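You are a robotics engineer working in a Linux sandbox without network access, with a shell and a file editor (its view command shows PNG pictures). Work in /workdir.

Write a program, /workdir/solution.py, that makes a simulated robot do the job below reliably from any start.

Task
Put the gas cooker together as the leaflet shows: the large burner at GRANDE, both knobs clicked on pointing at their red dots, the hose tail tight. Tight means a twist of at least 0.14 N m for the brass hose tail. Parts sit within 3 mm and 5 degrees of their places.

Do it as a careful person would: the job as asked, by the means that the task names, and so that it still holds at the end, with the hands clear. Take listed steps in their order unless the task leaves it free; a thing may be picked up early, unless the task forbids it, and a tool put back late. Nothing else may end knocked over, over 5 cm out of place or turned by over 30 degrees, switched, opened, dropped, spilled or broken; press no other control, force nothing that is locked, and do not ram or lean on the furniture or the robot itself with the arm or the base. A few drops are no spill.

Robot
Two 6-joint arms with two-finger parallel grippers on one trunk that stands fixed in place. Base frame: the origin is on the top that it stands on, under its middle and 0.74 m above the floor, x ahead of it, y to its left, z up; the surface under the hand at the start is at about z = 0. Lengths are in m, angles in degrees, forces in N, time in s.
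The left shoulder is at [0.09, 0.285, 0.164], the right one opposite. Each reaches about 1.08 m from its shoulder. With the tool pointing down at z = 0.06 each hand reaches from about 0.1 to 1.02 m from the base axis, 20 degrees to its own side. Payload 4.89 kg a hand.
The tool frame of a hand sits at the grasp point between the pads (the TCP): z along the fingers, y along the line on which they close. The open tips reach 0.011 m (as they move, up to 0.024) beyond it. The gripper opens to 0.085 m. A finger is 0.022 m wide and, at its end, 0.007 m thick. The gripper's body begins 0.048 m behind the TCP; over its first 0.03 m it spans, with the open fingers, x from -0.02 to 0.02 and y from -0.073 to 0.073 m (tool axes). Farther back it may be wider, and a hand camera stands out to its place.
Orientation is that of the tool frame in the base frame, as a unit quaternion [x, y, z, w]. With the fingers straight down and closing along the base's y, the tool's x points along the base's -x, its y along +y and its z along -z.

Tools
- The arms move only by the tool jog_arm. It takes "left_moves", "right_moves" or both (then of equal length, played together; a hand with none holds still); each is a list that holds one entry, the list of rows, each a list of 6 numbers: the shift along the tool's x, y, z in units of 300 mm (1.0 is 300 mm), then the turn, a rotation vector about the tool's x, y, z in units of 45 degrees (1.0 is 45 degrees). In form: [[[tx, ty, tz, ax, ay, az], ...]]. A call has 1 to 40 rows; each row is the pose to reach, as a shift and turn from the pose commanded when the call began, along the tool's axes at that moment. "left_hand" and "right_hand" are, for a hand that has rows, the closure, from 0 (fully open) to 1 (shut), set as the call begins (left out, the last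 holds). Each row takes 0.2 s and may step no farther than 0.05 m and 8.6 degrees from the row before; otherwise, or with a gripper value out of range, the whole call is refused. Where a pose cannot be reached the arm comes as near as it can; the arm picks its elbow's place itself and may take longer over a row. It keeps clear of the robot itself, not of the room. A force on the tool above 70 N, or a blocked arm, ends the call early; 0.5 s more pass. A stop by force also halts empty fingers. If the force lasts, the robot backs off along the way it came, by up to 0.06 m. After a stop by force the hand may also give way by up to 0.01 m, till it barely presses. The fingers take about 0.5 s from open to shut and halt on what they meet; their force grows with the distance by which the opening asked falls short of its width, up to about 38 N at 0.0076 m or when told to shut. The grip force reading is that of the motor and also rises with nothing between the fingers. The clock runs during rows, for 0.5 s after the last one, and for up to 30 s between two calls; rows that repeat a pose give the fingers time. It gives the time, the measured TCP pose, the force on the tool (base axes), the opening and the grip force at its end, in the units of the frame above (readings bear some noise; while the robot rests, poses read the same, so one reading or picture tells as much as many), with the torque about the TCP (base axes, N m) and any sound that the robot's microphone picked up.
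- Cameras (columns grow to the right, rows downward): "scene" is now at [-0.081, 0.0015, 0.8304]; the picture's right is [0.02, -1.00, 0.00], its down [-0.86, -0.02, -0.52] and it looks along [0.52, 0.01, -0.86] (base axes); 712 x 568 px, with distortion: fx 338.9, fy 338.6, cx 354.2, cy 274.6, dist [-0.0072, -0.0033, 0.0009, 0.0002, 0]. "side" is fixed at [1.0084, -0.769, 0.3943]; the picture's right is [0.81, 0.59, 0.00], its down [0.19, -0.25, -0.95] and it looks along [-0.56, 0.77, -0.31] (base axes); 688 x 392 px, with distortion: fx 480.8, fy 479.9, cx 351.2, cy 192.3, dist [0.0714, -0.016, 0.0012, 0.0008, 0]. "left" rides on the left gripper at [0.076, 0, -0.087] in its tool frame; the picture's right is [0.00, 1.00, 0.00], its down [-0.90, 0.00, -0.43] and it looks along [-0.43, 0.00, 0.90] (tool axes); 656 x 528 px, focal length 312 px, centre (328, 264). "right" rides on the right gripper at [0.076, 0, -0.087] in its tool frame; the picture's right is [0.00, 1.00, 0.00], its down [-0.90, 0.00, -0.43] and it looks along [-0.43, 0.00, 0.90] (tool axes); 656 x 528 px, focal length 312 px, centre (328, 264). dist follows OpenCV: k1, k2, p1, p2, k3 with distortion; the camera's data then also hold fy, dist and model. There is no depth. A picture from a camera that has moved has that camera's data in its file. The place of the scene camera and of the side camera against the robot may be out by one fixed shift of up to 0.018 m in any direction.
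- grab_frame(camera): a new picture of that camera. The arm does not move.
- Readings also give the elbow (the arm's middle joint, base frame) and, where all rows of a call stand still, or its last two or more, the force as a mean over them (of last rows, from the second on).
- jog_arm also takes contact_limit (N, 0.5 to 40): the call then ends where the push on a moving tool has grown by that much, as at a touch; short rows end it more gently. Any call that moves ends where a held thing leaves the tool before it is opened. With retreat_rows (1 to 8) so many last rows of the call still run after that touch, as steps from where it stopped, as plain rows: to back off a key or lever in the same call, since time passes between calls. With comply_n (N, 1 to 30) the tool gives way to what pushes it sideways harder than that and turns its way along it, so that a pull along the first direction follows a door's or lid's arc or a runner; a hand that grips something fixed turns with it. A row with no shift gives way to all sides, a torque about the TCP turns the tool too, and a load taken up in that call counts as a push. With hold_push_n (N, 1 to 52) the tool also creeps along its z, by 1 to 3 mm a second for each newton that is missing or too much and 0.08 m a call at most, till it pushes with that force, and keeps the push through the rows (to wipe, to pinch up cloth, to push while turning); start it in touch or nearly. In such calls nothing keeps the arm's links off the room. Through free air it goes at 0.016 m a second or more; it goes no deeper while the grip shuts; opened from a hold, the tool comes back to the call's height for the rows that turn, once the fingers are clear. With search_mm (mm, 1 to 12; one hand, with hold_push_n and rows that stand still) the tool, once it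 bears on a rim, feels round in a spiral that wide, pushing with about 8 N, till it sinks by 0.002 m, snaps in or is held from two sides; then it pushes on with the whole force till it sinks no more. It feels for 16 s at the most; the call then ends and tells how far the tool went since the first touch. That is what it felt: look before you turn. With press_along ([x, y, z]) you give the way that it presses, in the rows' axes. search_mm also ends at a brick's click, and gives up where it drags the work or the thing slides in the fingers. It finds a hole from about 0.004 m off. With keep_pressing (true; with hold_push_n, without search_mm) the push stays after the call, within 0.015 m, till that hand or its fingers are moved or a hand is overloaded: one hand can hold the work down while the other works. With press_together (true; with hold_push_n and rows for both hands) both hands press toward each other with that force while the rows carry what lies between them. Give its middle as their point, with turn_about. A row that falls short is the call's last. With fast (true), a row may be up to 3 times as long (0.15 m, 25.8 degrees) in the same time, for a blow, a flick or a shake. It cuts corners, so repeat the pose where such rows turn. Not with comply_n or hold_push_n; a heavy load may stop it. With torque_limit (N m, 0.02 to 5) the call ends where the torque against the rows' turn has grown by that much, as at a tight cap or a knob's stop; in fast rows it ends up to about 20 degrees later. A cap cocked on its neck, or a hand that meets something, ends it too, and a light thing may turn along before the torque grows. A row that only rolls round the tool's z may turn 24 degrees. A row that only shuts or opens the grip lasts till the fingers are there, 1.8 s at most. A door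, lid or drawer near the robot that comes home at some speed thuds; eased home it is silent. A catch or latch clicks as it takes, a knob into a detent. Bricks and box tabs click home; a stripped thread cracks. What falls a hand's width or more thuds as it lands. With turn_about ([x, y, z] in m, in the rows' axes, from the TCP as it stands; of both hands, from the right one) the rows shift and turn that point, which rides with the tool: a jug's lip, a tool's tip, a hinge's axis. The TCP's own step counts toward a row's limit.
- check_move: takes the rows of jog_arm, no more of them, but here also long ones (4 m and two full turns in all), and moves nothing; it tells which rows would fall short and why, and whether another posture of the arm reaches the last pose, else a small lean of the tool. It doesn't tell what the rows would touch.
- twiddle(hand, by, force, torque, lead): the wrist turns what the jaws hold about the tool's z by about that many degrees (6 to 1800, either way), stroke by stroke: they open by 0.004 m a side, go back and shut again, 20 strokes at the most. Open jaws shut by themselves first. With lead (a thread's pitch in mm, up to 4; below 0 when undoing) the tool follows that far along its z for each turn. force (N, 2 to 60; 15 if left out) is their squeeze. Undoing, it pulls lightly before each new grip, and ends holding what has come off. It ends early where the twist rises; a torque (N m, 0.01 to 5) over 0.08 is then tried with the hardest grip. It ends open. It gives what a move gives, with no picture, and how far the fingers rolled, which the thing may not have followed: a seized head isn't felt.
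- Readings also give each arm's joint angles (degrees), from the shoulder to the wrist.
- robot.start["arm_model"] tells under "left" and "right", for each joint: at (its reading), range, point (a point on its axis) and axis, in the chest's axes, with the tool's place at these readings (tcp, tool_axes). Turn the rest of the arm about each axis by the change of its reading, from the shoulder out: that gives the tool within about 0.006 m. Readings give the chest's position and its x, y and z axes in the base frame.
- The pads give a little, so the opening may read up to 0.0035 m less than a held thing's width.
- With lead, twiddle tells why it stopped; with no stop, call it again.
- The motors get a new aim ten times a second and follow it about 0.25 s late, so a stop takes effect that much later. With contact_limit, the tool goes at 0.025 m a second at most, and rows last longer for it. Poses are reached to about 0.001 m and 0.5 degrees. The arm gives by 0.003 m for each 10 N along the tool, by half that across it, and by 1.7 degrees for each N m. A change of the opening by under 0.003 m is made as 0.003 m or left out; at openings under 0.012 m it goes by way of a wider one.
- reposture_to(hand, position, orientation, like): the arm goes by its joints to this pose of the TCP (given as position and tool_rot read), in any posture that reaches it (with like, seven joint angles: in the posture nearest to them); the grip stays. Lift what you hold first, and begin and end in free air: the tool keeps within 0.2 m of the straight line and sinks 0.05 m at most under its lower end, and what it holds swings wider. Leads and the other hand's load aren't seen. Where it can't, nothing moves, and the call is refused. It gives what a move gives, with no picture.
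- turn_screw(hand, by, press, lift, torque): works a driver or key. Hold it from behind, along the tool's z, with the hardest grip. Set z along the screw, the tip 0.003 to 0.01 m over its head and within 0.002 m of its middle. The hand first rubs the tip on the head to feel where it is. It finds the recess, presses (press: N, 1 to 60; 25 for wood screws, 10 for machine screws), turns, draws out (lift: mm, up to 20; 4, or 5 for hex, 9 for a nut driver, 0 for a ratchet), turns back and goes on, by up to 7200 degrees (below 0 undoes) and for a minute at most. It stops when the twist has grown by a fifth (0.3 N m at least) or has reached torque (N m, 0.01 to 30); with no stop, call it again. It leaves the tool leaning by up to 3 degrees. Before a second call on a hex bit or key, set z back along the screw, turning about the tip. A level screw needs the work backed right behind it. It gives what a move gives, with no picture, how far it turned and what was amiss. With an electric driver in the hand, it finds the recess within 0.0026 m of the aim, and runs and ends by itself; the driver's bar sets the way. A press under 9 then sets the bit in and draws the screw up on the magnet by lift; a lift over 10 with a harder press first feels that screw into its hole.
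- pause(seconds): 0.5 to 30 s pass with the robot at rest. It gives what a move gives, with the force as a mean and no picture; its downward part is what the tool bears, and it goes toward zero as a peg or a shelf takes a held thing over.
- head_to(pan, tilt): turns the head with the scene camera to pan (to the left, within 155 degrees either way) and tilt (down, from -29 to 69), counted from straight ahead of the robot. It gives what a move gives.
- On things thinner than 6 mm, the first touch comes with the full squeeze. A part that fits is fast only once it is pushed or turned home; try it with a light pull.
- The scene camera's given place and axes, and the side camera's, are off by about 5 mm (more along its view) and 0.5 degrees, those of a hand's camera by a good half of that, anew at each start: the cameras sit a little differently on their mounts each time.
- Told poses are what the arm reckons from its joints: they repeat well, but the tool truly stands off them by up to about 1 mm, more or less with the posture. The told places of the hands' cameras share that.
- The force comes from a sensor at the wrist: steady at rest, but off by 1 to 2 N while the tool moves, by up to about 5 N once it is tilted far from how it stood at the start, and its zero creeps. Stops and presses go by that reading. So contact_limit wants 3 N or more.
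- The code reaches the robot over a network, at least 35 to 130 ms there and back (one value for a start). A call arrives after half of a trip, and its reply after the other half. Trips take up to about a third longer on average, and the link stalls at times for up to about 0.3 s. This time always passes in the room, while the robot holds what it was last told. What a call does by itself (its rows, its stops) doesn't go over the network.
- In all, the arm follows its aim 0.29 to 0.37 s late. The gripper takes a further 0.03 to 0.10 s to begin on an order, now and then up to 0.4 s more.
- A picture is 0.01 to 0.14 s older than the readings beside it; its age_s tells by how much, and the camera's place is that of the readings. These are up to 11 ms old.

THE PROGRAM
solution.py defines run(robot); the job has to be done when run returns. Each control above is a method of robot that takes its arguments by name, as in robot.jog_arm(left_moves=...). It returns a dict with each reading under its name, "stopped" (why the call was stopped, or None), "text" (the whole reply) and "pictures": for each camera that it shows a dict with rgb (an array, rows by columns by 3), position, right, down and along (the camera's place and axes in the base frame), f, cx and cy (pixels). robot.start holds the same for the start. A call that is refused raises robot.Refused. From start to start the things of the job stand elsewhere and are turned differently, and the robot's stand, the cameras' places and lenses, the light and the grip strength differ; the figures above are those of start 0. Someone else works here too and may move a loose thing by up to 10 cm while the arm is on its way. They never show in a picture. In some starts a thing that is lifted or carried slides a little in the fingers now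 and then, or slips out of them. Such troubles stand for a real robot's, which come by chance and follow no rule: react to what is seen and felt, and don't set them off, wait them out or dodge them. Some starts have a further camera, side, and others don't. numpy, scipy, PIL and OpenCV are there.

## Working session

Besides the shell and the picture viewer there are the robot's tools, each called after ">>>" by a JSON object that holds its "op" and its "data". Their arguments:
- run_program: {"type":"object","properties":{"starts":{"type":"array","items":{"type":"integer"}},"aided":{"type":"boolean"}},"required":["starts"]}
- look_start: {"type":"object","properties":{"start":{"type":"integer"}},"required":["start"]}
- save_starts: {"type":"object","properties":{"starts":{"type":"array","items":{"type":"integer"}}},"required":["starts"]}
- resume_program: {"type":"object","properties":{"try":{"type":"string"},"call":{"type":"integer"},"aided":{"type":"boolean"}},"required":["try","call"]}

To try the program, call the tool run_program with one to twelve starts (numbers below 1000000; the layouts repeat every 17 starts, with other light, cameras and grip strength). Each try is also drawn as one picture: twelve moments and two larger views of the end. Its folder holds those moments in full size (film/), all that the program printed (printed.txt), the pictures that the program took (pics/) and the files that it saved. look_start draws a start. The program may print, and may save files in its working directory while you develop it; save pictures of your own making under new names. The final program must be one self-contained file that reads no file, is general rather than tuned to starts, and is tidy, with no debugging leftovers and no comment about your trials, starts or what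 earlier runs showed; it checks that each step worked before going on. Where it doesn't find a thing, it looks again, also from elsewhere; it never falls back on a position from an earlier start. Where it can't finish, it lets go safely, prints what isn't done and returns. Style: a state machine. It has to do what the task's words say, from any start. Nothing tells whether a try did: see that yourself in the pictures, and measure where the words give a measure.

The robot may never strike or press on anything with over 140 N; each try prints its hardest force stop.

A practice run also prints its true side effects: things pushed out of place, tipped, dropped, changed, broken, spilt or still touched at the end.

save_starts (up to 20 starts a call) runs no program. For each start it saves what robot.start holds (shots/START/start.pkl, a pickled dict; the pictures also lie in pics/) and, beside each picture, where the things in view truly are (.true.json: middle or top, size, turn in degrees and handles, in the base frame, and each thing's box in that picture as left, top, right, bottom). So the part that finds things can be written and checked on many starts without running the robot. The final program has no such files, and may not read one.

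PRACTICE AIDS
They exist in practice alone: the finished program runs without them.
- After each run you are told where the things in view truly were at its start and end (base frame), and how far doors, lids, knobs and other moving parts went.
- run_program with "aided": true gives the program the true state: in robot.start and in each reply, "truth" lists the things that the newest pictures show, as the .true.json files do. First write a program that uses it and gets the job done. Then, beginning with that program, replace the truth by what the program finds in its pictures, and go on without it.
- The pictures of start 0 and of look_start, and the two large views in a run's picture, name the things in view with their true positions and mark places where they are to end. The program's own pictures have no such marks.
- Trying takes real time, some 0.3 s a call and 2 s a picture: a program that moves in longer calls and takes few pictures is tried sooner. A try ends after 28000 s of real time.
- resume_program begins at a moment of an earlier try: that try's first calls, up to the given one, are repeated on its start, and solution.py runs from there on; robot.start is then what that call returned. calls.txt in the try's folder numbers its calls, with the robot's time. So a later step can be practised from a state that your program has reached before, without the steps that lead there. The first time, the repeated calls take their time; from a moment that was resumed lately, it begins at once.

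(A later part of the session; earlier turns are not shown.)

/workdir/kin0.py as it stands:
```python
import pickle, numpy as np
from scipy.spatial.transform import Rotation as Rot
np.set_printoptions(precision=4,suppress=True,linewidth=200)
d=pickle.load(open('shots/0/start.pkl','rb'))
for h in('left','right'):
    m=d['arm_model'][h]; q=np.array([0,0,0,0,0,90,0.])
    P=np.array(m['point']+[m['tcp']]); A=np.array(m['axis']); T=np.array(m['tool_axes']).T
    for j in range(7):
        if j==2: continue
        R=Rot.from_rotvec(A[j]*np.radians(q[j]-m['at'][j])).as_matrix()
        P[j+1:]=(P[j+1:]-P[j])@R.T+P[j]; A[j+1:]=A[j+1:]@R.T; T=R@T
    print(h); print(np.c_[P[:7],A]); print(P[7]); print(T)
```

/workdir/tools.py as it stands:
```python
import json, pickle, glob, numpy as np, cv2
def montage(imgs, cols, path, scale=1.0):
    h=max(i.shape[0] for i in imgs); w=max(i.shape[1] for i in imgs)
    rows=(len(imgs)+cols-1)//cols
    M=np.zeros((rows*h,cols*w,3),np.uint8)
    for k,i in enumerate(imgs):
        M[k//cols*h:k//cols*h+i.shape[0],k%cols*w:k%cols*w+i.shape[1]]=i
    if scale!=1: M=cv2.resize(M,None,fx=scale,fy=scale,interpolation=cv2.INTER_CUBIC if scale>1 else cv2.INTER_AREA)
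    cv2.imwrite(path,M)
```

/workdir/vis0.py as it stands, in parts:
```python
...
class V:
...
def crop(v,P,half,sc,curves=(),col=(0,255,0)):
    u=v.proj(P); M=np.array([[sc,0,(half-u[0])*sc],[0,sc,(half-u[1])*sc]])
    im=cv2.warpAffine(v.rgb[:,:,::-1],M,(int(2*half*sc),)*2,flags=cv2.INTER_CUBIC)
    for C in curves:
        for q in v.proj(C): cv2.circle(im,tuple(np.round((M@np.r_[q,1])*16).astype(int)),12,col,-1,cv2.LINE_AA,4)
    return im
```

```bash
cd /workdir && ls runs | tr '\n' ' ' && ls runs/010_start2 && cat runs/010_start2/calls.txt | cut -c1-200 | head -30 && python3 -c "
import json
d=json.load(open('shots/2/pics/000_scene.true.json')) if __import__('os').path.exists('shots/2/pics/000_scene.true.json') else None
print(json.dumps(d)[:2500])
"; ls shots/2 shots/2/pics
```

```text
002_start0 003_start0 004_start0 005_start0 006_start0 007_start0 008_start0 009_start0 010_start0 010_start1 010_start10 010_start11 010_start2 010_start3 010_start4 010_start5 010_start6 010_start7 010_start8 010_start9 calls.txt
film
film.png
pics
printed.txt
shots.pkl
solution.py
1 2.3 s jog_arm
2 5.1 s jog_arm
3 5.2 s grab_frame
4 8.2 s jog_arm
5 8.3 s grab_frame
6 10.5 s jog_arm
7 10.6 s grab_frame
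8 12.3 s jog_arm
9 15.9 s jog_arm
10 16.0 s grab_frame
11 18.9 s jog_arm
12 19.1 s grab_frame
13 21.2 s jog_arm
14 21.4 s grab_frame
15 23.1 s jog_arm
{"time_s": 0.0, "things": [{"name": "gas cooker body", "centre": [0.468, -0.04, 0.04], "size": [0.36, 0.254, 0.079], "yaw": 92.0, "tilt": 0, "foot_top_z": [0.0, 0.079], "box": [309, 233, 432, 306]}, {"name": "steel drip dish", "centre": [0.569, -0.417, 0.01], "size": [0.104, 0.104, 0.012], "yaw": 58.0, "tilt": 0, "foot_top_z": [0.004, 0.016], "box": [463, 238, 494, 263]}, {"name": "large burner head", "centre": [0.525, -0.285, 0.017], "size": [0.054, 0.054, 0.023], "yaw": 90.0, "tilt": 0, "foot_top_z": [0.005, 0.028], "box": [433, 251, 451, 267]}, {"name": "large brass flame ring", "centre": [0.443, -0.285, 0.012], "size": [0.054, 0.054, 0.015], "yaw": 90.0, "tilt": 0, "foot_top_z": [0.004, 0.019], "box": [437, 274, 455, 289]}, {"name": "large black burner cap", "centre": [0.363, -0.285, 0.012], "size": [0.056, 0.056, 0.014], "yaw": 90.0, "tilt": 0, "foot_top_z": [0.005, 0.019], "box": [441, 295, 460, 312]}, {"name": "black pan support", "centre": [0.405, -0.404, 0.031], "size": [0.12, 0.12, 0.054], "yaw": 90.0, "tilt": 0, "foot_top_z": [0.004, 0.058], "box": [466, 270, 513, 311]}, {"name": "steel drip dish", "centre": [0.557, 0.34, 0.01], "size": [0.104, 0.104, 0.012], "yaw": 90.0, "tilt": 0, "foot_top_z": [0.004, 0.016], "box": [239, 241, 271, 268]}, {"name": "small burner head", "centre": [0.545, 0.234, 0.016], "size": [0.04, 0.04, 0.023], "yaw": -155.0, "tilt": 3, "foot_top_z": [0.003, 0.029], "box": [278, 249, 291, 261]}, {"name": "small brass flame ring", "centre": [0.42, 0.246, 0.012], "size": [0.04, 0.04, 0.015], "yaw": -171.0, "tilt": 0, "foot_top_z": [0.004, 0.019], "box": [270, 282, 284, 294]}, {"name": "small black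 burner cap", "centre": [0.334, 0.225, 0.013], "size": [0.042, 0.042, 0.014], "yaw": -10.0, "tilt": 4, "foot_top_z": [0.005, 0.022], "box": [272, 306, 287, 320]}, {"name": "black pan support", "centre": [0.405, 0.344, 0.031], "size": [0.12, 0.12, 0.054], "yaw": 90.0, "tilt": 0, "foot_top_z": [0.004, 0.058], "box": [219, 271, 265, 312]}, {"name": "black cooker knob", "centre": [0.605, -0.28, 0.015], "size": [0.032, 0.032, 0.022], "yaw": 70.0, "tilt": 0, "foot_top_z": [0.004, 0.026], "box": [432, 236, 441, 247]}, {"name": "black cooker knob", "centre": [0.605, 0.22, 0.015], "size": [0.032, 0.032, 0.022], "yaw": 110.0, "tilt": 0, "foot_top_z": [0.004, 0.026], "box": [287, 237, 297, 248]}, {"name": "brass hose tail", "centre": [0.627, 0.278, 0.023], "size": [0.023, 0.023, 0.038], "yaw": 90.0, "tilt": 0, "foot_top_z": [0.004, 0.042], "box"
shots/2:
pics
start.pkl

shots/2/pics:
000_left.json
000_left.png
000_left.true.json
000_right.json
000_right.png
000_right.true.json
000_scene.json
000_scene.png
000_scene.true.json
000_side.json
000_side.png
000_side.true.json
```

View /workdir/runs/010_start2/film.png

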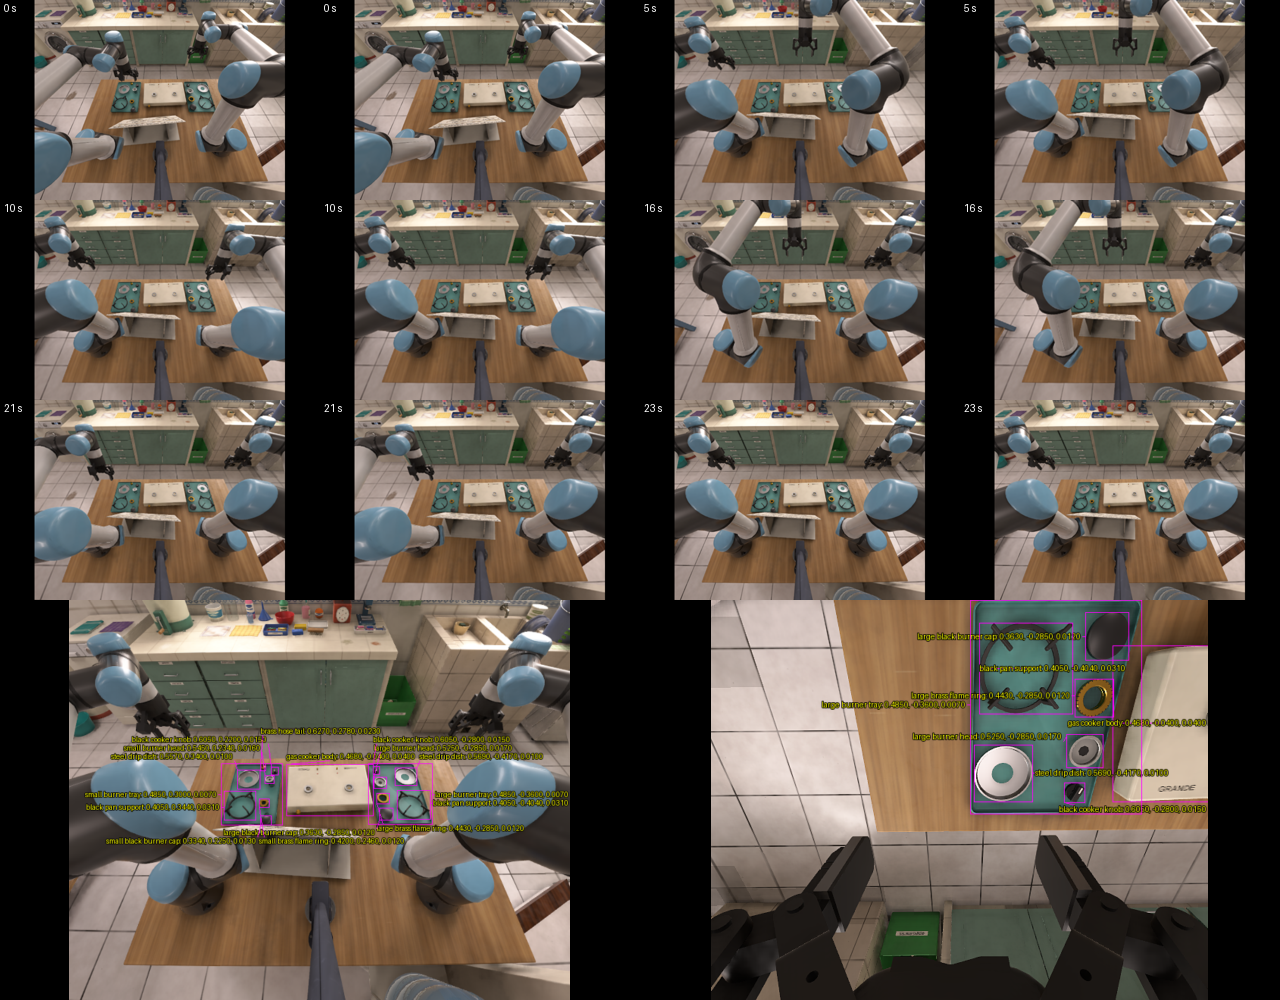

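```bash
cd /workdir && python3 -c "
import pickle,cv2
from tools import montage
S=pickle.load(open('runs/010_start2/shots.pkl','rb'))
montage([s['pic']['rgb'][:,:,::-1] for s in S],3,'view/a.png',0.8)
for s in S: print(s['hand'],s['tag'],s['read']['left_elbow'],s['read']['right_elbow'])
"
python3 - <<'E'
import json
for k in range(17):
    d=json.load(open(f'/workdir/shots/{k}/pics/000_scene.true.json'))
    print(k,[(t['centre'],t['size'],t['yaw']) for t in d['things'] if 'leaflet' in t['name'] or 'body' in t['name']])
E
```

```text
right mid [0.006, 0.383, 0.5842] [0.21, -0.343, 0.5541]
right far [0.006, 0.383, 0.5842] [0.1229, -0.418, 0.5842]
right near [0.006, 0.383, 0.5842] [-0.0308, -0.3961, 0.578]
left mid [0.211, 0.342, 0.553] [0.0041, -0.3831, 0.584]
left far [0.1219, 0.418, 0.5849] [0.005, -0.383, 0.5839]
left near [-0.0309, 0.396, 0.5782] [0.005, -0.383, 0.5839]
0 [([0.502, -0.023, 0.04], [0.36, 0.254, 0.079], 93.0), ([0.182, -0.032, 0.133], [0.42, 0.193, 0.265], 85.0)]
1 [([0.5, -0.044, 0.04], [0.36, 0.254, 0.079], 89.0), ([0.177, -0.012, 0.133], [0.42, 0.193, 0.265], 87.0)]
2 [([0.468, -0.04, 0.04], [0.36, 0.254, 0.079], 92.0)]
3 [([0.457, -0.033, 0.04], [0.36, 0.254, 0.079], -85.0)]
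4 [([0.508, -0.081, 0.04], [0.36, 0.254, 0.079], 3.0)]
5 [([0.466, -0.024, 0.04], [0.36, 0.254, 0.079], 87.0)]
6 [([0.506, -0.077, 0.04], [0.36, 0.254, 0.079], 177.0)]
7 [([0.461, -0.044, 0.04], [0.36, 0.254, 0.079], 88.0)]
8 [([0.509, -0.026, 0.04], [0.36, 0.254, 0.079], 94.0)]
9 [([0.471, -0.023, 0.04], [0.36, 0.254, 0.079], 93.0), ([0.195, -0.007, 0.133], [0.42, 0.193, 0.265], 90.0)]
10 [([0.498, -0.078, 0.04], [0.36, 0.254, 0.079], 94.0)]
11 [([0.461, -0.019, 0.04], [0.36, 0.254, 0.079], 92.0)]
12 [([0.51, -0.026, 0.04], [0.36, 0.254, 0.079], 94.0)]
13 [([0.446, 0.033, 0.04], [0.36, 0.254, 0.079], 92.0)]
14 [([0.493, -0.03, 0.04], [0.36, 0.254, 0.079], -99.0)]
15 [([0.498, 0.03, 0.04], [0.36, 0.254, 0.079], 92.0), ([0.185, 0.016, 0.133], [0.42, 0.193, 0.265], 96.0)]
16 [([0.483, 0.009, 0.04], [0.36, 0.254, 0.079], 94.0)]
```

```bash
cd /workdir && python3 - <<'E'
import json,glob
for k in range(17):
    for f in glob.glob(f'/workdir/shots/{k}/pics/*.true.json'):
        d=json.load(open(f))
        x=[(t['centre'],t['size'],t['yaw']) for t in d['things'] if 'leaflet' in t['name']]
        if x: print(k,f.split('/')[-1],x)
E
cat runs/010_start2/printed.txt; ls runs/010_start2/film runs/010_start2/pics
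```

```text
0 000_side.true.json [([0.182, -0.032, 0.133], [0.42, 0.193, 0.265], 85.0)]
0 000_scene.true.json [([0.182, -0.032, 0.133], [0.42, 0.193, 0.265], 85.0)]
0 000_right.true.json [([0.182, -0.032, 0.133], [0.42, 0.193, 0.265], 85.0)]
0 000_left.true.json [([0.182, -0.032, 0.133], [0.42, 0.193, 0.265], 85.0)]
1 000_side.true.json [([0.177, -0.012, 0.133], [0.42, 0.193, 0.265], 87.0)]
1 000_scene.true.json [([0.177, -0.012, 0.133], [0.42, 0.193, 0.265], 87.0)]
1 000_right.true.json [([0.177, -0.012, 0.133], [0.42, 0.193, 0.265], 87.0)]
1 000_left.true.json [([0.177, -0.012, 0.133], [0.42, 0.193, 0.265], 87.0)]
9 000_side.true.json [([0.195, -0.007, 0.133], [0.42, 0.193, 0.265], 90.0)]
9 000_scene.true.json [([0.195, -0.007, 0.133], [0.42, 0.193, 0.265], 90.0)]
9 000_right.true.json [([0.195, -0.007, 0.133], [0.42, 0.193, 0.265], 90.0)]
9 000_left.true.json [([0.195, -0.007, 0.133], [0.42, 0.193, 0.265], 90.0)]
15 000_side.true.json [([0.185, 0.016, 0.133], [0.42, 0.193, 0.265], 96.0)]
15 000_scene.true.json [([0.185, 0.016, 0.133], [0.42, 0.193, 0.265], 96.0)]
15 000_right.true.json [([0.185, 0.016, 0.133], [0.42, 0.193, 0.265], 96.0)]
15 000_left.true.json [([0.185, 0.016, 0.133], [0.42, 0.193, 0.265], 96.0)]
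runs/010_start2/film:
00_0s.png
01_0s.png
02_5s.png
03_5s.png
04_10s.png
05_10s.png
06_16s.png
07_16s.png
08_21s.png
09_21s.png
10_23s.png
11_23s.png

runs/010_start2/pics:
000_left.json
000_left.png
000_right.json
000_right.png
000_scene.json
000_scene.png
000_side.json
000_side.png
004_right.json
004_right.png
006_right.json
006_right.png
009_right.json
009_right.png
013_left.json
013_left.png
015_left.json
015_left.png
018_left.json
018_left.png
```

View /workdir/view/a.png

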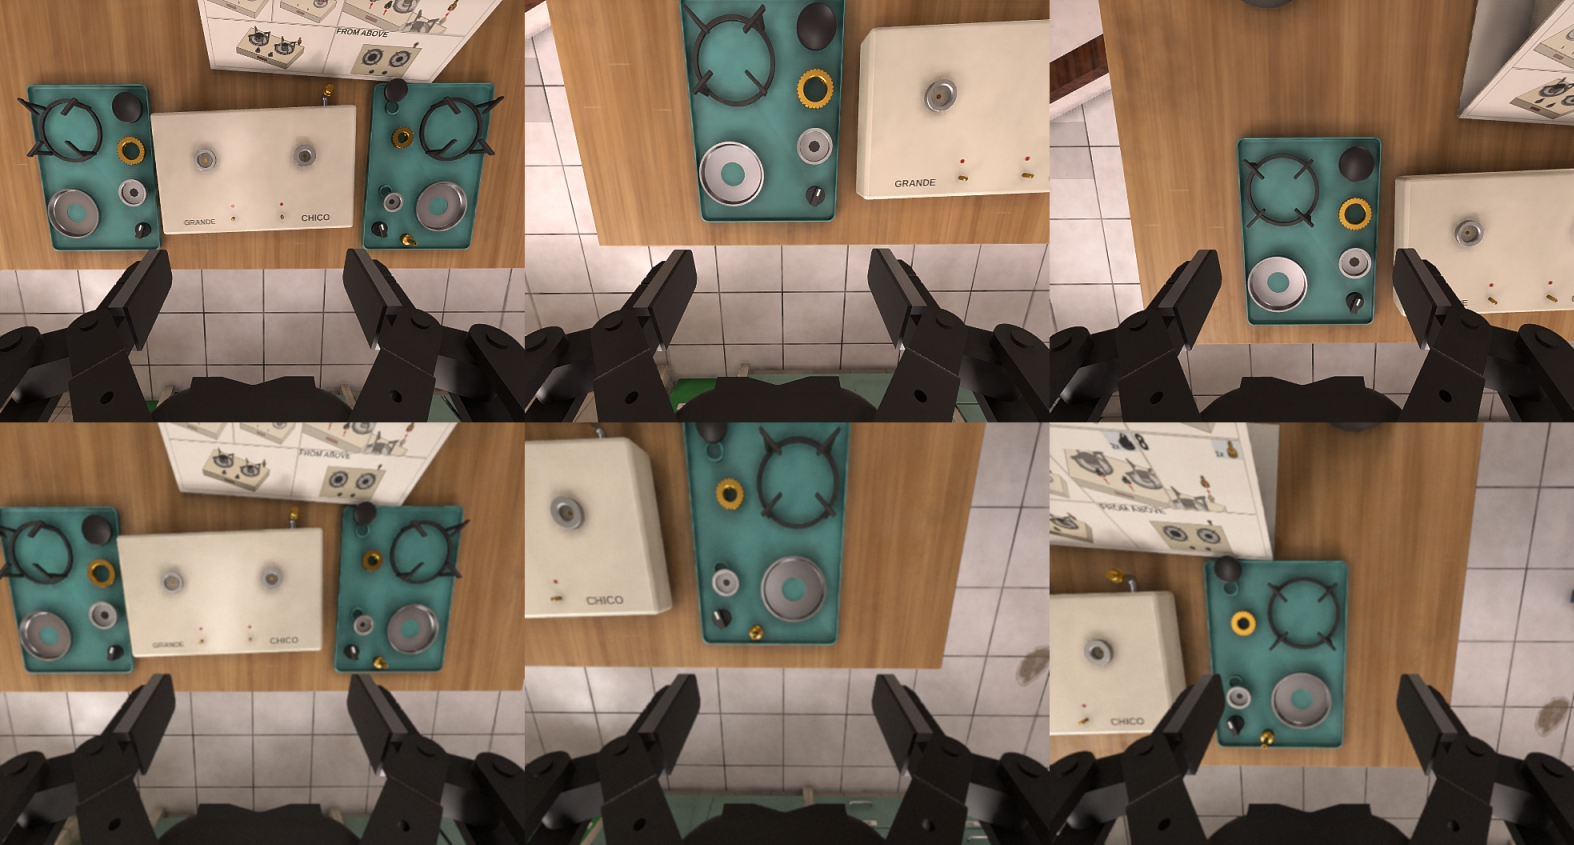

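```bash
cd /workdir && python3 -c "
import cv2
from tools import montage
L=[]
for k in (2,3,7,8):
    for f in ('00','11'):
        import glob
        im=cv2.imread(glob.glob(f'runs/010_start{k}/film/{f}_*')[0]); print(im.shape)
        h,w=im.shape[:2]
        L.append(im[int(h*.42):int(h*.88),int(w*.18):int(w*.82)])
montage(L,4,'view/a.png',0.85)
"
```

```text
(400, 640, 3)
(400, 640, 3)
(400, 640, 3)
(400, 640, 3)
(400, 640, 3)
(400, 640, 3)
(400, 640, 3)
(400, 640, 3)
```

View /workdir/view/a.png

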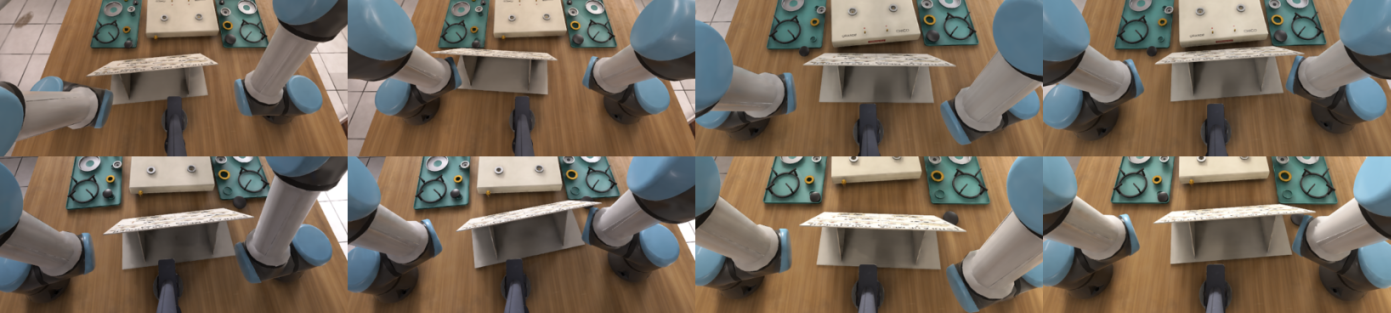

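```bash
cd /workdir && python3 kin0.py && python3 -c "
import pickle
d=pickle.load(open('shots/0/start.pkl','rb'))
for h in ('left','right'): print(d['arm_model'][h]['range'], d['arm_model'][h]['at'])
print(d.keys()); print({k:v for k,v in d['pictures']['scene'].items() if k!='rgb'})
for k in range(17):
    d=pickle.load(open(f'shots/{k}/start.pkl','rb'))
    print(k,d['left_position'],d['left_joint angles'],d['right_position'],d['right_joint angles'],d['chest position'],d['head pan, tilt'],list(d['pictures']))
"
```

```text
left
[[ 0.06    0.42    0.      0.      0.     -1.    ]
 [ 0.06    0.282   0.      0.      1.      0.    ]
 [ 0.06    0.282   0.      0.      0.      0.    ]
 [ 0.06    0.413   0.425   0.      1.      0.    ]
 [ 0.06    0.4131  0.8171 -0.     -1.      0.    ]
 [ 0.06    0.286   0.8171  1.     -0.     -0.    ]
 [ 0.16    0.286   0.7171  0.      0.0001  1.    ]]
[0.16   0.286  0.5751]
[[-1.     -0.     -0.    ]
 [-0.      1.     -0.0001]
 [ 0.     -0.0001 -1.    ]]
right
[[ 0.06   -0.42    0.      0.      0.      1.    ]
 [ 0.06   -0.282   0.      0.0001  1.      0.    ]
 [ 0.06   -0.282   0.      0.      0.      0.    ]
 [ 0.06   -0.413   0.4251  0.0001  1.      0.    ]
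 [ 0.0601 -0.413   0.817  -0.0001 -1.      0.    ]
 [ 0.0602 -0.286   0.817  -1.      0.0001  0.    ]
 [ 0.1602 -0.286   0.717  -0.     -0.0001 -1.    ]]
[ 0.1601 -0.2861  0.5749]
[[-1.     -0.     -0.    ]
 [-0.      1.     -0.0001]
 [ 0.     -0.0001 -1.    ]]
[[-170.0, 170.0], [-95.0, 112.0], [0.0, 0.0], [2.0, 164.0], [-66.0, 273.0], [-170.0, 170.0], [-175.0, 175.0]] [-12.4, 15.74, 0.0, 81.9, 97.63, 90.0, -12.43]
[[-170.0, 170.0], [-95.0, 112.0], [0.0, 0.0], [2.0, 164.0], [-66.0, 273.0], [-170.0, 170.0], [-175.0, 175.0]] [25.39, 3.22, 0.0, 85.75, 88.89, 89.95, 25.39]
dict_keys(['stopped', 'text', 't', 'left_position', 'left_tool_rot', 'left_force', 'left_wrist_torque', 'left_width', 'left_grip_force', 'left_joint angles', 'left_elbow', 'right_position', 'right_tool_rot', 'right_force', 'right_wrist_torque', 'right_width', 'right_grip_force', 'right_joint angles', 'right_elbow', 'chest position', 'chest axes', 'head pan, tilt', 'pictures', 'arm_model'])
{'position': array([-0.081 ,  0.0015,  0.8304]), 'right': array([ 0.0182, -0.9998,  0.    ]), 'down': array([-0.8562, -0.0156, -0.5164]), 'along': array([ 0.5163,  0.0094, -0.8563]), 'f': 338.9, 'cx': 354.2, 'cy': 274.6, 'fy': 338.6, 'dist': array([-0.0072, -0.0033,  0.0009,  0.0002,  0.    ]), 'model': 'radial', 'age_s': 0.032}
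0 [0.6786, 0.4183, 0.2787] [-12.4, 15.7, 0.0, 81.9, 97.6, 90.0, -12.4] [0.468, -0.078, 0.3534] [25.4, 3.2, 0.0, 85.8, 88.9, 90.0, 25.4] [0.0001, 0.0, 0.1639] [1.1, 58.9] ['scene', 'right', 'left', 'side']
1 [0.6344, 0.3878, 0.2974] [-10.2, 9.4, 0.0, 87.0, 96.5, 90.0, -10.3] [0.467, -0.0847, 0.3515] [24.7, 2.4, 0.0, 86.9, 89.4, 90.0, 24.7] [0.0001, 0.0001, 0.1641] [-0.7, 58.8] ['scene', 'right', 'left', 'side']
2 [0.4248, 0.2115, 0.2949] [11.1, -12.5, 0.0, 108.7, 96.2, 90.0, 11.1] [0.6534, -0.2818, 0.2946] [0.4, 14.2, 0.0, 81.5, 95.7, 90.0, 0.4] [0.0001, 0.0001, 0.1641] [-0.4, 56.6] ['scene', 'right', 'left', 'side']
3 [0.4949, 0.3784, 0.3206] [-12.4, -10.3, 0.0, 103.1, 92.9, 90.0, -12.4] [0.5466, -0.1276, 0.3369] [17.3, 8.0, 0.0, 82.8, 90.9, 90.0, 17.3] [0.0, 0.0002, 0.1639] [-1.2, 57.6] ['scene', 'right', 'left', 'side']
4 [0.6561, 0.2677, 0.2801] [1.7, 15.3, 0.0, 82.3, 97.6, 90.0, 1.6] [0.5469, -0.2439, 0.3267] [4.9, 1.2, 0.0, 91.7, 92.9, 90.1, 5.0] [-0.0001, 0.0002, 0.1639] [-8.0, 58.8] ['scene', 'right', 'left', 'side']
5 [0.5976, 0.3075, 0.3195] [-2.3, 5.6, 0.0, 88.1, 93.7, 90.0, -2.3] [0.5432, -0.14, 0.3171] [16.2, 6.9, 0.0, 87.0, 94.0, 90.0, 16.2] [0.0, -0.0001, 0.1641] [-10.9, 49.8] ['scene', 'right', 'left', 'side']
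6 [0.4757, 0.2966, 0.3037] [-1.5, -10.6, 0.0, 105.8, 95.2, 90.0, -1.5] [0.5492, -0.1136, 0.3175] [18.6, 9.5, 0.0, 84.0, 93.5, 90.0, 18.7] [0.0001, -0.0, 0.1639] [-5.9, 47.2] ['scene', 'right', 'left', 'side']
7 [0.5327, 0.3805, 0.2913] [-11.7, -4.5, 0.0, 102.5, 98.0, 90.0, -11.7] [0.6285, -0.2027, 0.2824] [8.2, 14.4, 0.0, 83.1, 97.5, 90.0, 8.3] [-0.0, 0.0001, 0.1639] [-4.8, 56.7] ['scene', 'right', 'left', 'side']
8 [0.5507, 0.391, 0.3453] [-12.4, -2.5, 0.0, 92.7, 90.1, 90.0, -12.4] [0.5466, -0.1267, 0.319] [17.5, 8.2, 0.0, 85.2, 93.4, 90.0, 17.4] [0.0001, 0.0, 0.1639] [-0.1, 58.1] ['scene', 'right', 'left', 'side']
9 [0.6286, 0.4498, 0.321] [-16.6, 8.4, 0.0, 84.8, 93.2, 90.0, -16.6] [0.4666, -0.0883, 0.3519] [24.4, 2.1, 0.0, 87.2, 89.3, 90.0, 24.4] [0.0001, -0.0001, 0.1641] [-2.3, 57.8] ['scene', 'right', 'left', 'side']
10 [0.5367, 0.3154, 0.2742] [-3.6, -2.2, 0.0, 102.8, 100.7, 89.9, -3.6] [0.5419, -0.1431, 0.2735] [15.9, 7.3, 0.0, 93.0, 100.2, 89.9, 15.9] [-0.0, -0.0001, 0.164] [-7.3, 57.5] ['scene', 'right', 'left', 'side']
11 [0.5383, 0.2939, 0.2847] [-0.9, -1.5, 0.0, 100.6, 99.1, 90.0, -1.0] [0.5496, -0.1115, 0.3332] [18.8, 9.6, 0.0, 81.6, 91.2, 89.9, 19.0] [0.0002, -0.0, 0.164] [-4.9, 57.1] ['scene', 'right', 'left', 'side']
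12 [0.4987, 0.2571, 0.3546] [3.7, -5.8, 0.0, 94.4, 88.4, 89.9, 3.8] [0.5288, -0.1877, 0.2713] [11.5, 2.8, 0.0, 98.2, 101.1, 90.0, 11.5] [-0.0001, 0.0001, 0.1641] [-4.6, 58.5] ['scene', 'right', 'left', 'side']
13 [0.5681, 0.4133, 0.3057] [-14.6, 0.0, 0.0, 96.0, 96.0, 90.0, -14.6] [0.5505, -0.1074, 0.3081] [19.2, 10.2, 0.0, 84.5, 94.7, 89.9, 19.2] [-0.0001, -0.0, 0.1641] [0.6, 56.3] ['scene', 'right', 'left', 'side']
14 [0.5865, 0.3982, 0.2977] [-12.4, 2.8, 0.0, 94.4, 97.2, 90.0, -12.4] [0.5429, -0.1413, 0.294] [16.1, 7.1, 0.0, 90.2, 97.4, 90.0, 16.2] [-0.0001, 0.0002, 0.1641] [-5.3, 55.4] ['scene', 'right', 'left', 'side']
15 [0.4579, 0.3242, 0.3187] [-5.6, -14.3, 0.0, 106.5, 92.2, 90.0, -5.6] [0.4677, -0.0825, 0.3779] [25.0, 2.8, 0.0, 82.6, 85.5, 90.0, 25.1] [0.0002, 0.0001, 0.164] [0.2, 55.4] ['scene', 'right', 'left', 'side']
16 [0.4278, 0.3629, 0.3754] [-12.3, -19.3, 0.0, 101.6, 82.1, 90.0, -12.4] [0.5558, -0.0779, 0.3481] [21.7, 12.9, 0.0, 75.4, 88.4, 89.9, 21.7] [0.0, -0.0, 0.164] [3.3, 59.0] ['scene', 'right', 'left', 'side']
```

```bash
cd /workdir && cat ba0.py | head -60; cat rz.py; python3 -c "
import pickle,cv2
from tools import montage
L=[]
for k in range(12):
    S=pickle.load(open(f'runs/010_start{k}/shots.pkl','rb'))
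    L.append(S[0 if k%2 else 3]['pic']['rgb'][:340,:,::-1])
montage(L,3,'view/a.png',0.8)
"
```

```text
from vis0 import *
S=pickle.load(open('runs/005_start0/shots.pkl','rb'))
S=[s for s in S if s['tag']!='fing']
Vs=[V(s['pic']) for s in S]
def red(v):
    f=v.img; r=f[...,0]-np.maximum(f[...,1],f[...,2]); m=((r>60)&(f[...,1]<0.62*f[...,0])&(abs(f[...,1]-f[...,2])<25)).astype(np.uint8)
    n,l,st,c=cv2.connectedComponentsWithStats(m); return [c[i] for i in range(1,n) if 10<st[i,4]<400]
g=dict(x=0.5155,y=-0.0223,yaw=93.3,sx=0.088,sy=0.025,sz=0.073,so=0.019,siL=0.013,siS=0.010,dx=0.045,dy=-0.06,dr=0.003,dz=0.0652)
keys=list(g)
def curves(g):
    C=[]
    for sg,ri in((-1,g['siL']),(1,g['siS'])):
        C.append(('so',circ(g['so'],g['sz'],(sg*g['sx'],g['sy']))))
        C.append(('si',circ(ri,g['sz'],(sg*g['sx'],g['sy']))))
        C.append(('dot',circ(g['dr'],g['dz'],(sg*g['dx'],g['dy']),24)))
    R=Rot.from_euler('z',g['yaw'],degrees=True).as_matrix()
    return [(n,P@R.T+[g['x'],g['y'],0],T@R.T) for n,(P,T) in C]
x=np.r_[np.zeros(6),[g[k] for k in keys]]
def unpack(x): return dict(zip(keys,x[6:]))
# coarse from red dots
obs=[]
for v in Vs:
    for c in red(v):
        for k,(n,P,T) in enumerate(curves(g)):
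            if n=='dot' and np.linalg.norm(v.proj(P.mean(0))-c)<15: obs.append((v,k,c))
def r0(x):
    C=curves(unpack(x)); o=[]
    for v,k,c in obs: v.set(x[:6]); o+=list(v.proj(C[k][1].mean(0))-c)
    return np.r_[o,(x-x0)*np.r_[[100]*3,[50]*3,1,1,0.01,[1e4]*6,100,1e4,1e4,100]]
x0=x.copy(); r=least_squares(r0,x,loss='soft_l1',x_scale='jac'); x=r.x; print(len(obs),x[:6],unpack(x),np.std(r.fun[:2*len(obs)]))
for L in (3,2,1.5):
    C=curves(unpack(x)); obs=[]
    for v in Vs:
        v.set(x[:6])
        for k,(n,P,T) in enumerate(C):
            q,nn,ok=measure(v,P,T,L)
            if n=='so':
                c=P.mean(0); ok&=((P-c)@(v.p-c)<0)
            if n=='si':
                c=P.mean(0); ok&=((P-c)@(v.p-c)>0)
            if ok.sum()>5: obs.append((v,k,q[ok],nn[ok],ok))
    def res(x):
        C=curves(unpack(x)); o=[]
        for v in Vs: v.set(x[:6])
        for v,k,q,nn,ok in obs: o.append(((v.proj(C[k][1][ok])-q)*nn).sum(1))
        return np.r_[np.concatenate(o),(unpack(x)["dy"]+0.06)*1e5]
    r=least_squares(res,x,loss='soft_l1',f_scale=0.5,x_scale='jac'); x=r.x
    print(L,x[:3]*1000,np.degrees(x[3:6]),{k:round(float(a)*(1000 if k!='yaw' else 1),2) for k,a in unpack(x).items()},np.std(r.fun))
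np.save('cal0R.npy',x)
C=curves(unpack(x))
for v,s in zip(Vs,S):
    v.set(x[:6]); A=[];b=[]
    for vv,k,q,nn,ok in obs:
        if vv is v:
            P=C[k][1][ok]; u=v.proj(P); A.append(np.stack([((v.proj(P+e)-u)*nn).sum(1) for e in np.eye(3)[:2]*1e-3],1)); b.append(((q-u)*nn).sum(1))
    if A: print(s['tag'],np.linalg.lstsq(np.vstack(A),np.concatenate(b))[0].round(2),end='; ')
R=Rot.from_quat(S[0]['read']['right_tool_rot']).as_matrix(); v=Vs[0]; print('\ntrue in tool',R.T@(v.p-S[0]['read']['right_position']),(R.T@v.R).T.ravel())
G=unpack(x); Rk=Rot.from_euler('z',G['yaw'],degrees=True).as_matrix(); W=lambda P:np.array(P)@Rk.T+[G['x'],G['y'],0]
ims=[]
for i in (2,13,17,23): 
from vis0 import *
S=pickle.load(open('parts1.pkl','rb')); S5=pickle.load(open('runs/005_start0/shots.pkl','rb'))
cal=np.load('cal0R.npy')[:6]
def energy(Vs,c,rs,zs,n=72):
    t=np.linspace(0,2*np.pi,n,endpoint=False); E=0
    Rr,Zz,Tt=np.meshgrid(rs,zs,t)
    P=np.stack([c[0]+Rr*np.cos(Tt),c[1]+Rr*np.sin(Tt),Zz],-1); T=np.stack([-np.sin(Tt),np.cos(Tt),0*Tt],-1)
    for v in Vs:
        u=v.proj(P); d=v.proj(P+1e-4*T)-u; d/=np.linalg.norm(d,axis=-1,keepdims=True); nn=np.stack([-d[...,1],d[...,0]],-1)
        f=lambda q:cv2.remap(v.img,q.reshape(len(zs),-1,2).astype(np.float32),None,cv2.INTER_CUBIC).reshape(len(zs),len(rs),n,3)
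        g=np.linalg.norm(f(u+0.4*nn)-f(u-0.4*nn),axis=-1); E=E+np.sqrt(g).mean(-1)
    return E/len(Vs)
Rk=Rot.from_euler('z',93.47,degrees=True).as_matrix(); W=lambda x,y:(Rk@[x/1000,y/1000,0]+[0.51816,-0.02215,0])[:2]
jobs=[('dish',S[0:4],(0.573,-0.389),(44,55),(2,19)),('hole',S[0:4],(0.573,-0.389),(15,26),(0,17)),('headL',S[4:8],(0.535,-0.276),(18,29),(14,31)),('ringL',S[8:12],(0.453,-0.28),(12,29),(6,23)),('knob',S[12:16],(0.615,-0.266),(11,19),(1,18)),('support',S[16:20],(0.422,-0.401),(51,63),(0,17)),
 ('sockL',[s for s in S5 if s['tag']=='sockL'],W(-88,25),(9,22),(62,79)),('sockS',[s for s in S5 if s['tag']=='sockS'],W(88,25),(7,22),(62,79)),('inlet',[s for s in S5 if s['tag']=='inlet'],W(130,135),(3,13),(63,82)),('spin',[s for s in S5 if s['tag']=='spin'],W(45,-83),(1,6),(63,82))]
from scipy.optimize import minimize
from scipy.ndimage import maximum_filter
ims=[]
for name,ss,c,rr,zz in jobs:
    Vs=[V(s['pic'],cal) for s in ss]; rs=np.arange(rr[0],rr[1],0.125)/1000; zs=np.arange(zz[1],zz[0],-0.125)/1000
    f=lambda d:-(np.sort(energy(Vs,np.array(c)+d/1000,rs[::2],zs[::3],36).ravel())[-12:]).mean()
    r=minimize(f,np.zeros(2),method='Nelder-Mead',options=dict(initial_simplex=[[0,0],[0.7,0],[0,0.7]],xatol=0.03,fatol=0.01)); c=np.array(c)+r.x/1000
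    E=energy(Vs,c,rs,zs); pk=np.argwhere((E==maximum_filter(E,7))&(E>0.6*E.max()))
    print(name,r.x.round(2),c,[(round(rs[j]*1000,1),round(zs[i]*1000,1),round(float(E[i,j]),1)) for i,j in sorted(pk.tolist(),key=lambda p:-E[p[0],p[1]])[:6]].__repr__().replace('np.float64',''))
    im=cv2.resize(cv2.applyColorMap(np.uint8(255*(E/E.max())**1.5),cv2.COLORMAP_INFERNO),None,fx=2.5,fy=2.5)
    for x in range(rr[0],rr[1]):
        if x%2==0: cv2.putText(im,str(x),((x-rr[0])*20-6,im.shape[0]-4),0,0.35,(255,255,255))
        for z in range(zz[0]+1,zz[1]+1): cv2.circle(im,((x-rr[0])*20,(zz[1]-z)*20),0,(0,255,0))
    for z in range(zz[0]+1,zz[1],2): cv2.putText(im,str(z),(0,(zz[1]-z)*20+4),0,0.35,(255,255,255))
    cv2.putText(im,name,(30,15),0,0.5,(255,255,255)); ims.append(im)
montage(ims,5,'view/a.png')
```

View /workdir/view/a.png

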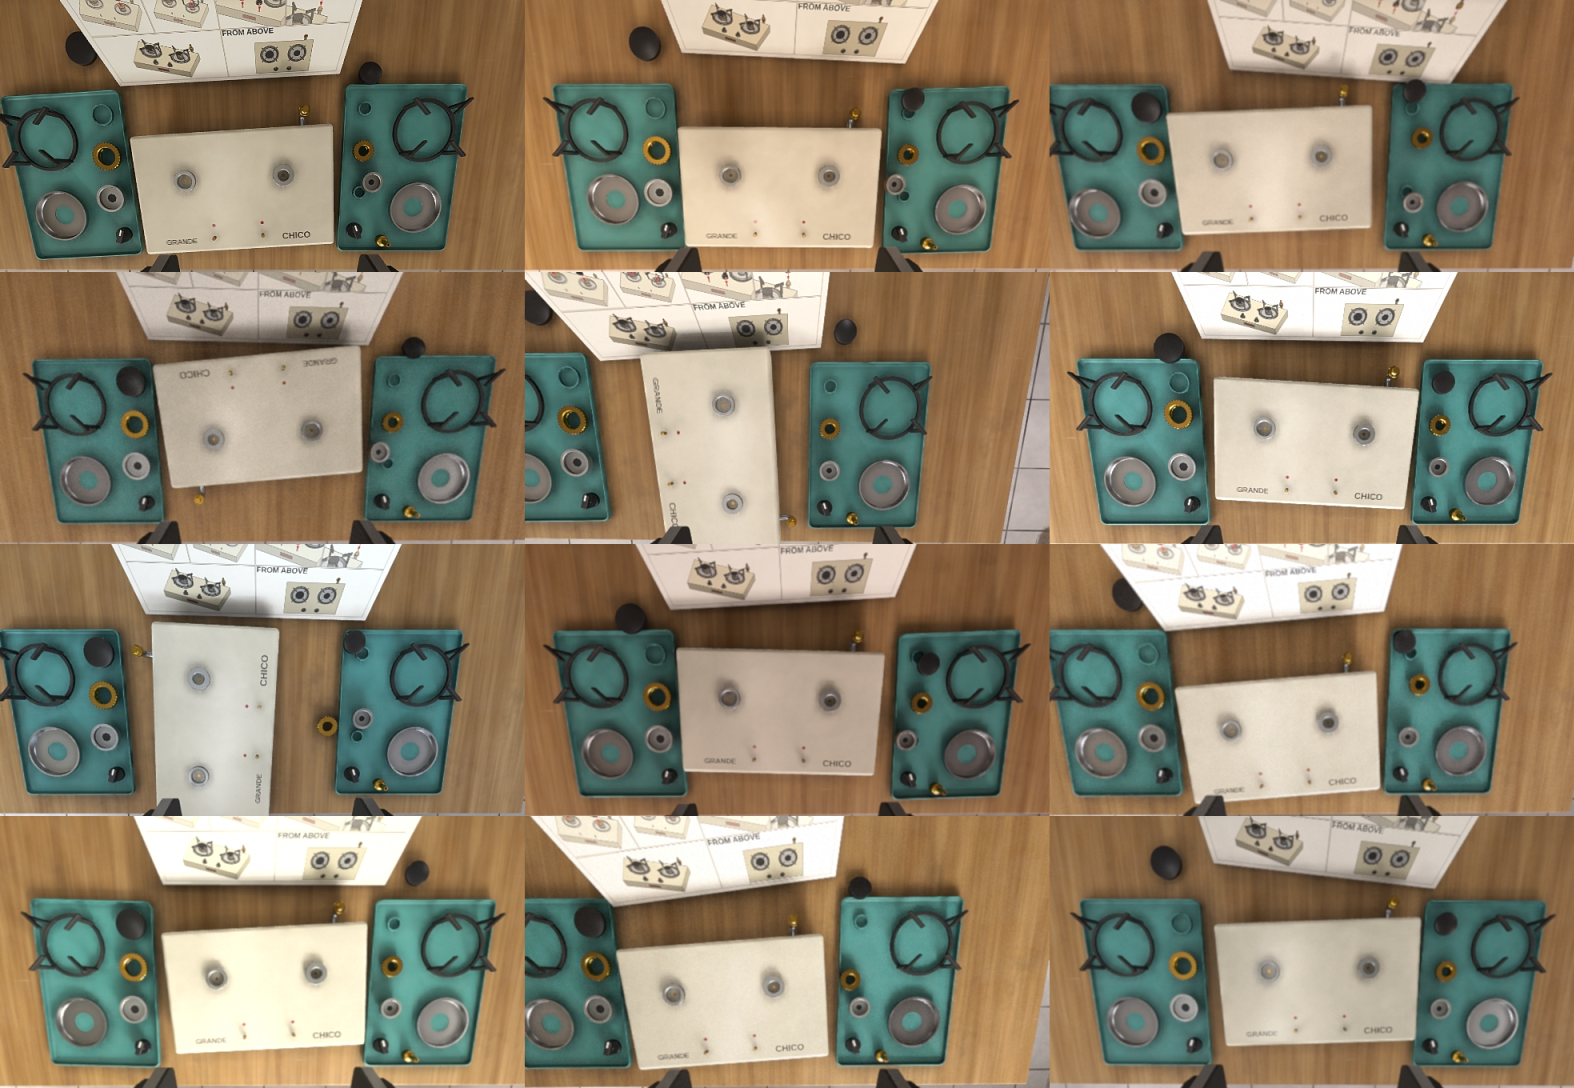

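```bash
cd /workdir && python3 - <<'E'
from vis0 import *
S0=pickle.load(open('parts0.pkl','rb'));S1=pickle.load(open('parts1.pkl','rb'));S2=pickle.load(open('parts2.pkl','rb'))
for n,S in (('0',S0),('1',S1),('2',S2)): print(n,' '.join(f"{i}:{s['hand'][0]}:{s['tag']}" for i,s in enumerate(S)))
import json
for t in json.load(open('shots/0/pics/000_scene.true.json'))['things']: print(t['name'],t['centre'],t['size'],t['yaw'],t['tilt'],end=' | ')
def c(s,P,half): 
    v=V(s['pic']); return crop(v,np.array(P),half,190/half)
def cc(s,u,half):
    im=s['pic']['rgb'][:,:,::-1]; M=np.array([[1,0,half-u[0]],[0,1,half-u[1]]])*190/half
    return cv2.warpAffine(im,M,(380,380),flags=cv2.INTER_CUBIC)
g=lambda im:np.uint8(255*(im/255.)**0.6)
ims=[g(cc(S2[12],(328,264),60)),g(cc(S2[13],(328,264),60)),g(cc(S2[9],(328,290),80)),g(cc(S2[10],(328,264),200)),
 g(cc(S1[12],(328,264),60)),g(cc(S1[13],(328,264),60)),g(cc(S1[16],(328,240),190)),g(cc(S1[17],(328,240),190)),
 cc(S2[0],(328,264),60),cc(S2[1],(328,264),60),cc(S2[27],(328,320),80),cc(S2[28],(328,300),110)]
montage(ims,4,'view/a.png')
E
```

```text
0 0:r:headL pre 1:r:headL gripped 2:r:headL held 3:l:headL side25 4:l:headL side55 5:r:ringL pre 6:r:ringL gripped 7:r:ringL held 8:l:ringL side25 9:l:ringL side55 10:r:capL pre 11:r:capL gripped 12:r:capL held 13:l:capL side25 14:l:capL side55 15:r:knob pre 16:r:knob gripped 17:r:knob held 18:l:knob side25 19:l:knob side55 20:r:dish pre 21:r:dish gripped 22:r:dish held 23:l:dish side25 24:l:dish side55 25:r:support pre 26:r:support gripped 27:r:support held 28:l:support side25 29:l:support side55 30:l:tail pre 31:l:tail gripped 32:l:tail held 33:r:tail side25 34:r:tail side55 35:l:headS pre 36:l:headS gripped 37:l:headS held 38:r:headS side25 39:r:headS side55 40:l:ringS pre 41:l:ringS gripped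 42:l:ringS held 43:r:ringS side25 44:r:ringS side55 45:l:cal 46:l:cal 47:l:spin 48:l:cal 49:l:cal 50:l:spin 51:l:cal 52:l:cal 53:l:spin
1 0:r:dish 1:r:dish 2:r:dish 3:r:dish 4:r:headL 5:r:headL 6:r:headL 7:r:headL 8:r:ringL 9:r:ringL 10:r:ringL 11:r:ringL 12:r:knob 13:r:knob 14:r:knob 15:r:knob 16:r:support 17:r:support 18:r:support 19:r:support 20:r:tail 21:r:tail 22:r:tail 23:r:tail 24:r:ringS 25:r:ringS 26:r:ringS 27:r:headS 28:r:headS 29:r:headS 30:r:dish hover 31:r:dish near 32:r:A dish 33:r:head hover 34:r:head near 35:r:A head 36:r:ring hover 37:r:ring near 38:r:A ring 39:l:capL side25 40:l:capL side55 41:r:cap hover 42:r:cap near 43:r:A cap 44:r:A cap 45:r:A cap 46:r:A cap 47:r:support hover 48:r:support near 49:r:A support 50:r:knob hover 51:r:knob near 52:r:A knob 53:r:A knob 54:r:A knob 55:r:tail hover 56:r:tail near 57:r:tw 58:r:tw 59:r:tw 60:r:A tail
2 0:l:tail 1:l:tail 2:l:tail 3:l:tail 4:l:capS 5:l:capS 6:l:capS 7:l:capS pre 8:l:capS gripped 9:l:capS held 10:r:capS side25 11:r:capS side55 12:l:capS flat 13:l:capS flat 14:l:capS flat 15:l:capS flat 16:r:capL pre 17:r:capL gripped 18:r:capL held 19:l:capL side25 20:l:capL side55 21:r:capL flat 22:r:capL flat 23:r:capL flat 24:r:capL flat 25:l:tail pre 26:l:tail gripped 27:l:tail held 28:l:tail near 29:l:tail on 30:l:tw 31:l:tw 32:l:tw 33:l:tw 34:l:A tail
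gas cooker body [0.502, -0.023, 0.04] [0.36, 0.254, 0.079] 93.0 0 | steel drip dish [0.573, -0.389, 0.01] [0.104, 0.104, 0.012] 93.0 0 | large burner head [0.535, -0.276, 0.017] [0.054, 0.054, 0.023] 93.0 0 | large brass flame ring [0.453, -0.28, 0.012] [0.054, 0.054, 0.015] 93.0 0 | large black burner cap [0.258, -0.308, 0.007] [0.056, 0.056, 0.014] -151.0 0 | black pan support [0.422, -0.401, 0.031] [0.12, 0.12, 0.054] 93.0 0 | steel drip dish [0.557, 0.34, 0.01] [0.104, 0.104, 0.012] 90.0 0 | small burner head [0.504, 0.243, 0.016] [0.04, 0.04, 0.023] -57.0 3 | small brass flame ring [0.443, 0.225, 0.012] [0.04, 0.04, 0.015] 90.0 0 | small black burner cap [0.302, 0.229, 0.009] [0.042, 0.042, 0.014] 156.0 16 | black pan support [0.405, 0.344, 0.031] [0.12, 0.12, 0.054] 90.0 0 | black cooker knob [0.615, -0.266, 0.015] [0.032, 0.032, 0.022] 73.0 0 | black cooker knob [0.605, 0.22, 0.015] [0.032, 0.032, 0.022] 110.0 0 | brass hose tail [0.627, 0.278, 0.023] [0.023, 0.023, 0.038] 90.0 0 | small burner tray [0.485, 0.3, 0.007] [0.23, 0.33, 0.013] 90.0 0 | gas cooker leaflet [0.182, -0.032, 0.133] [0.42, 0.193, 0.265] 85.0 0 | 
```

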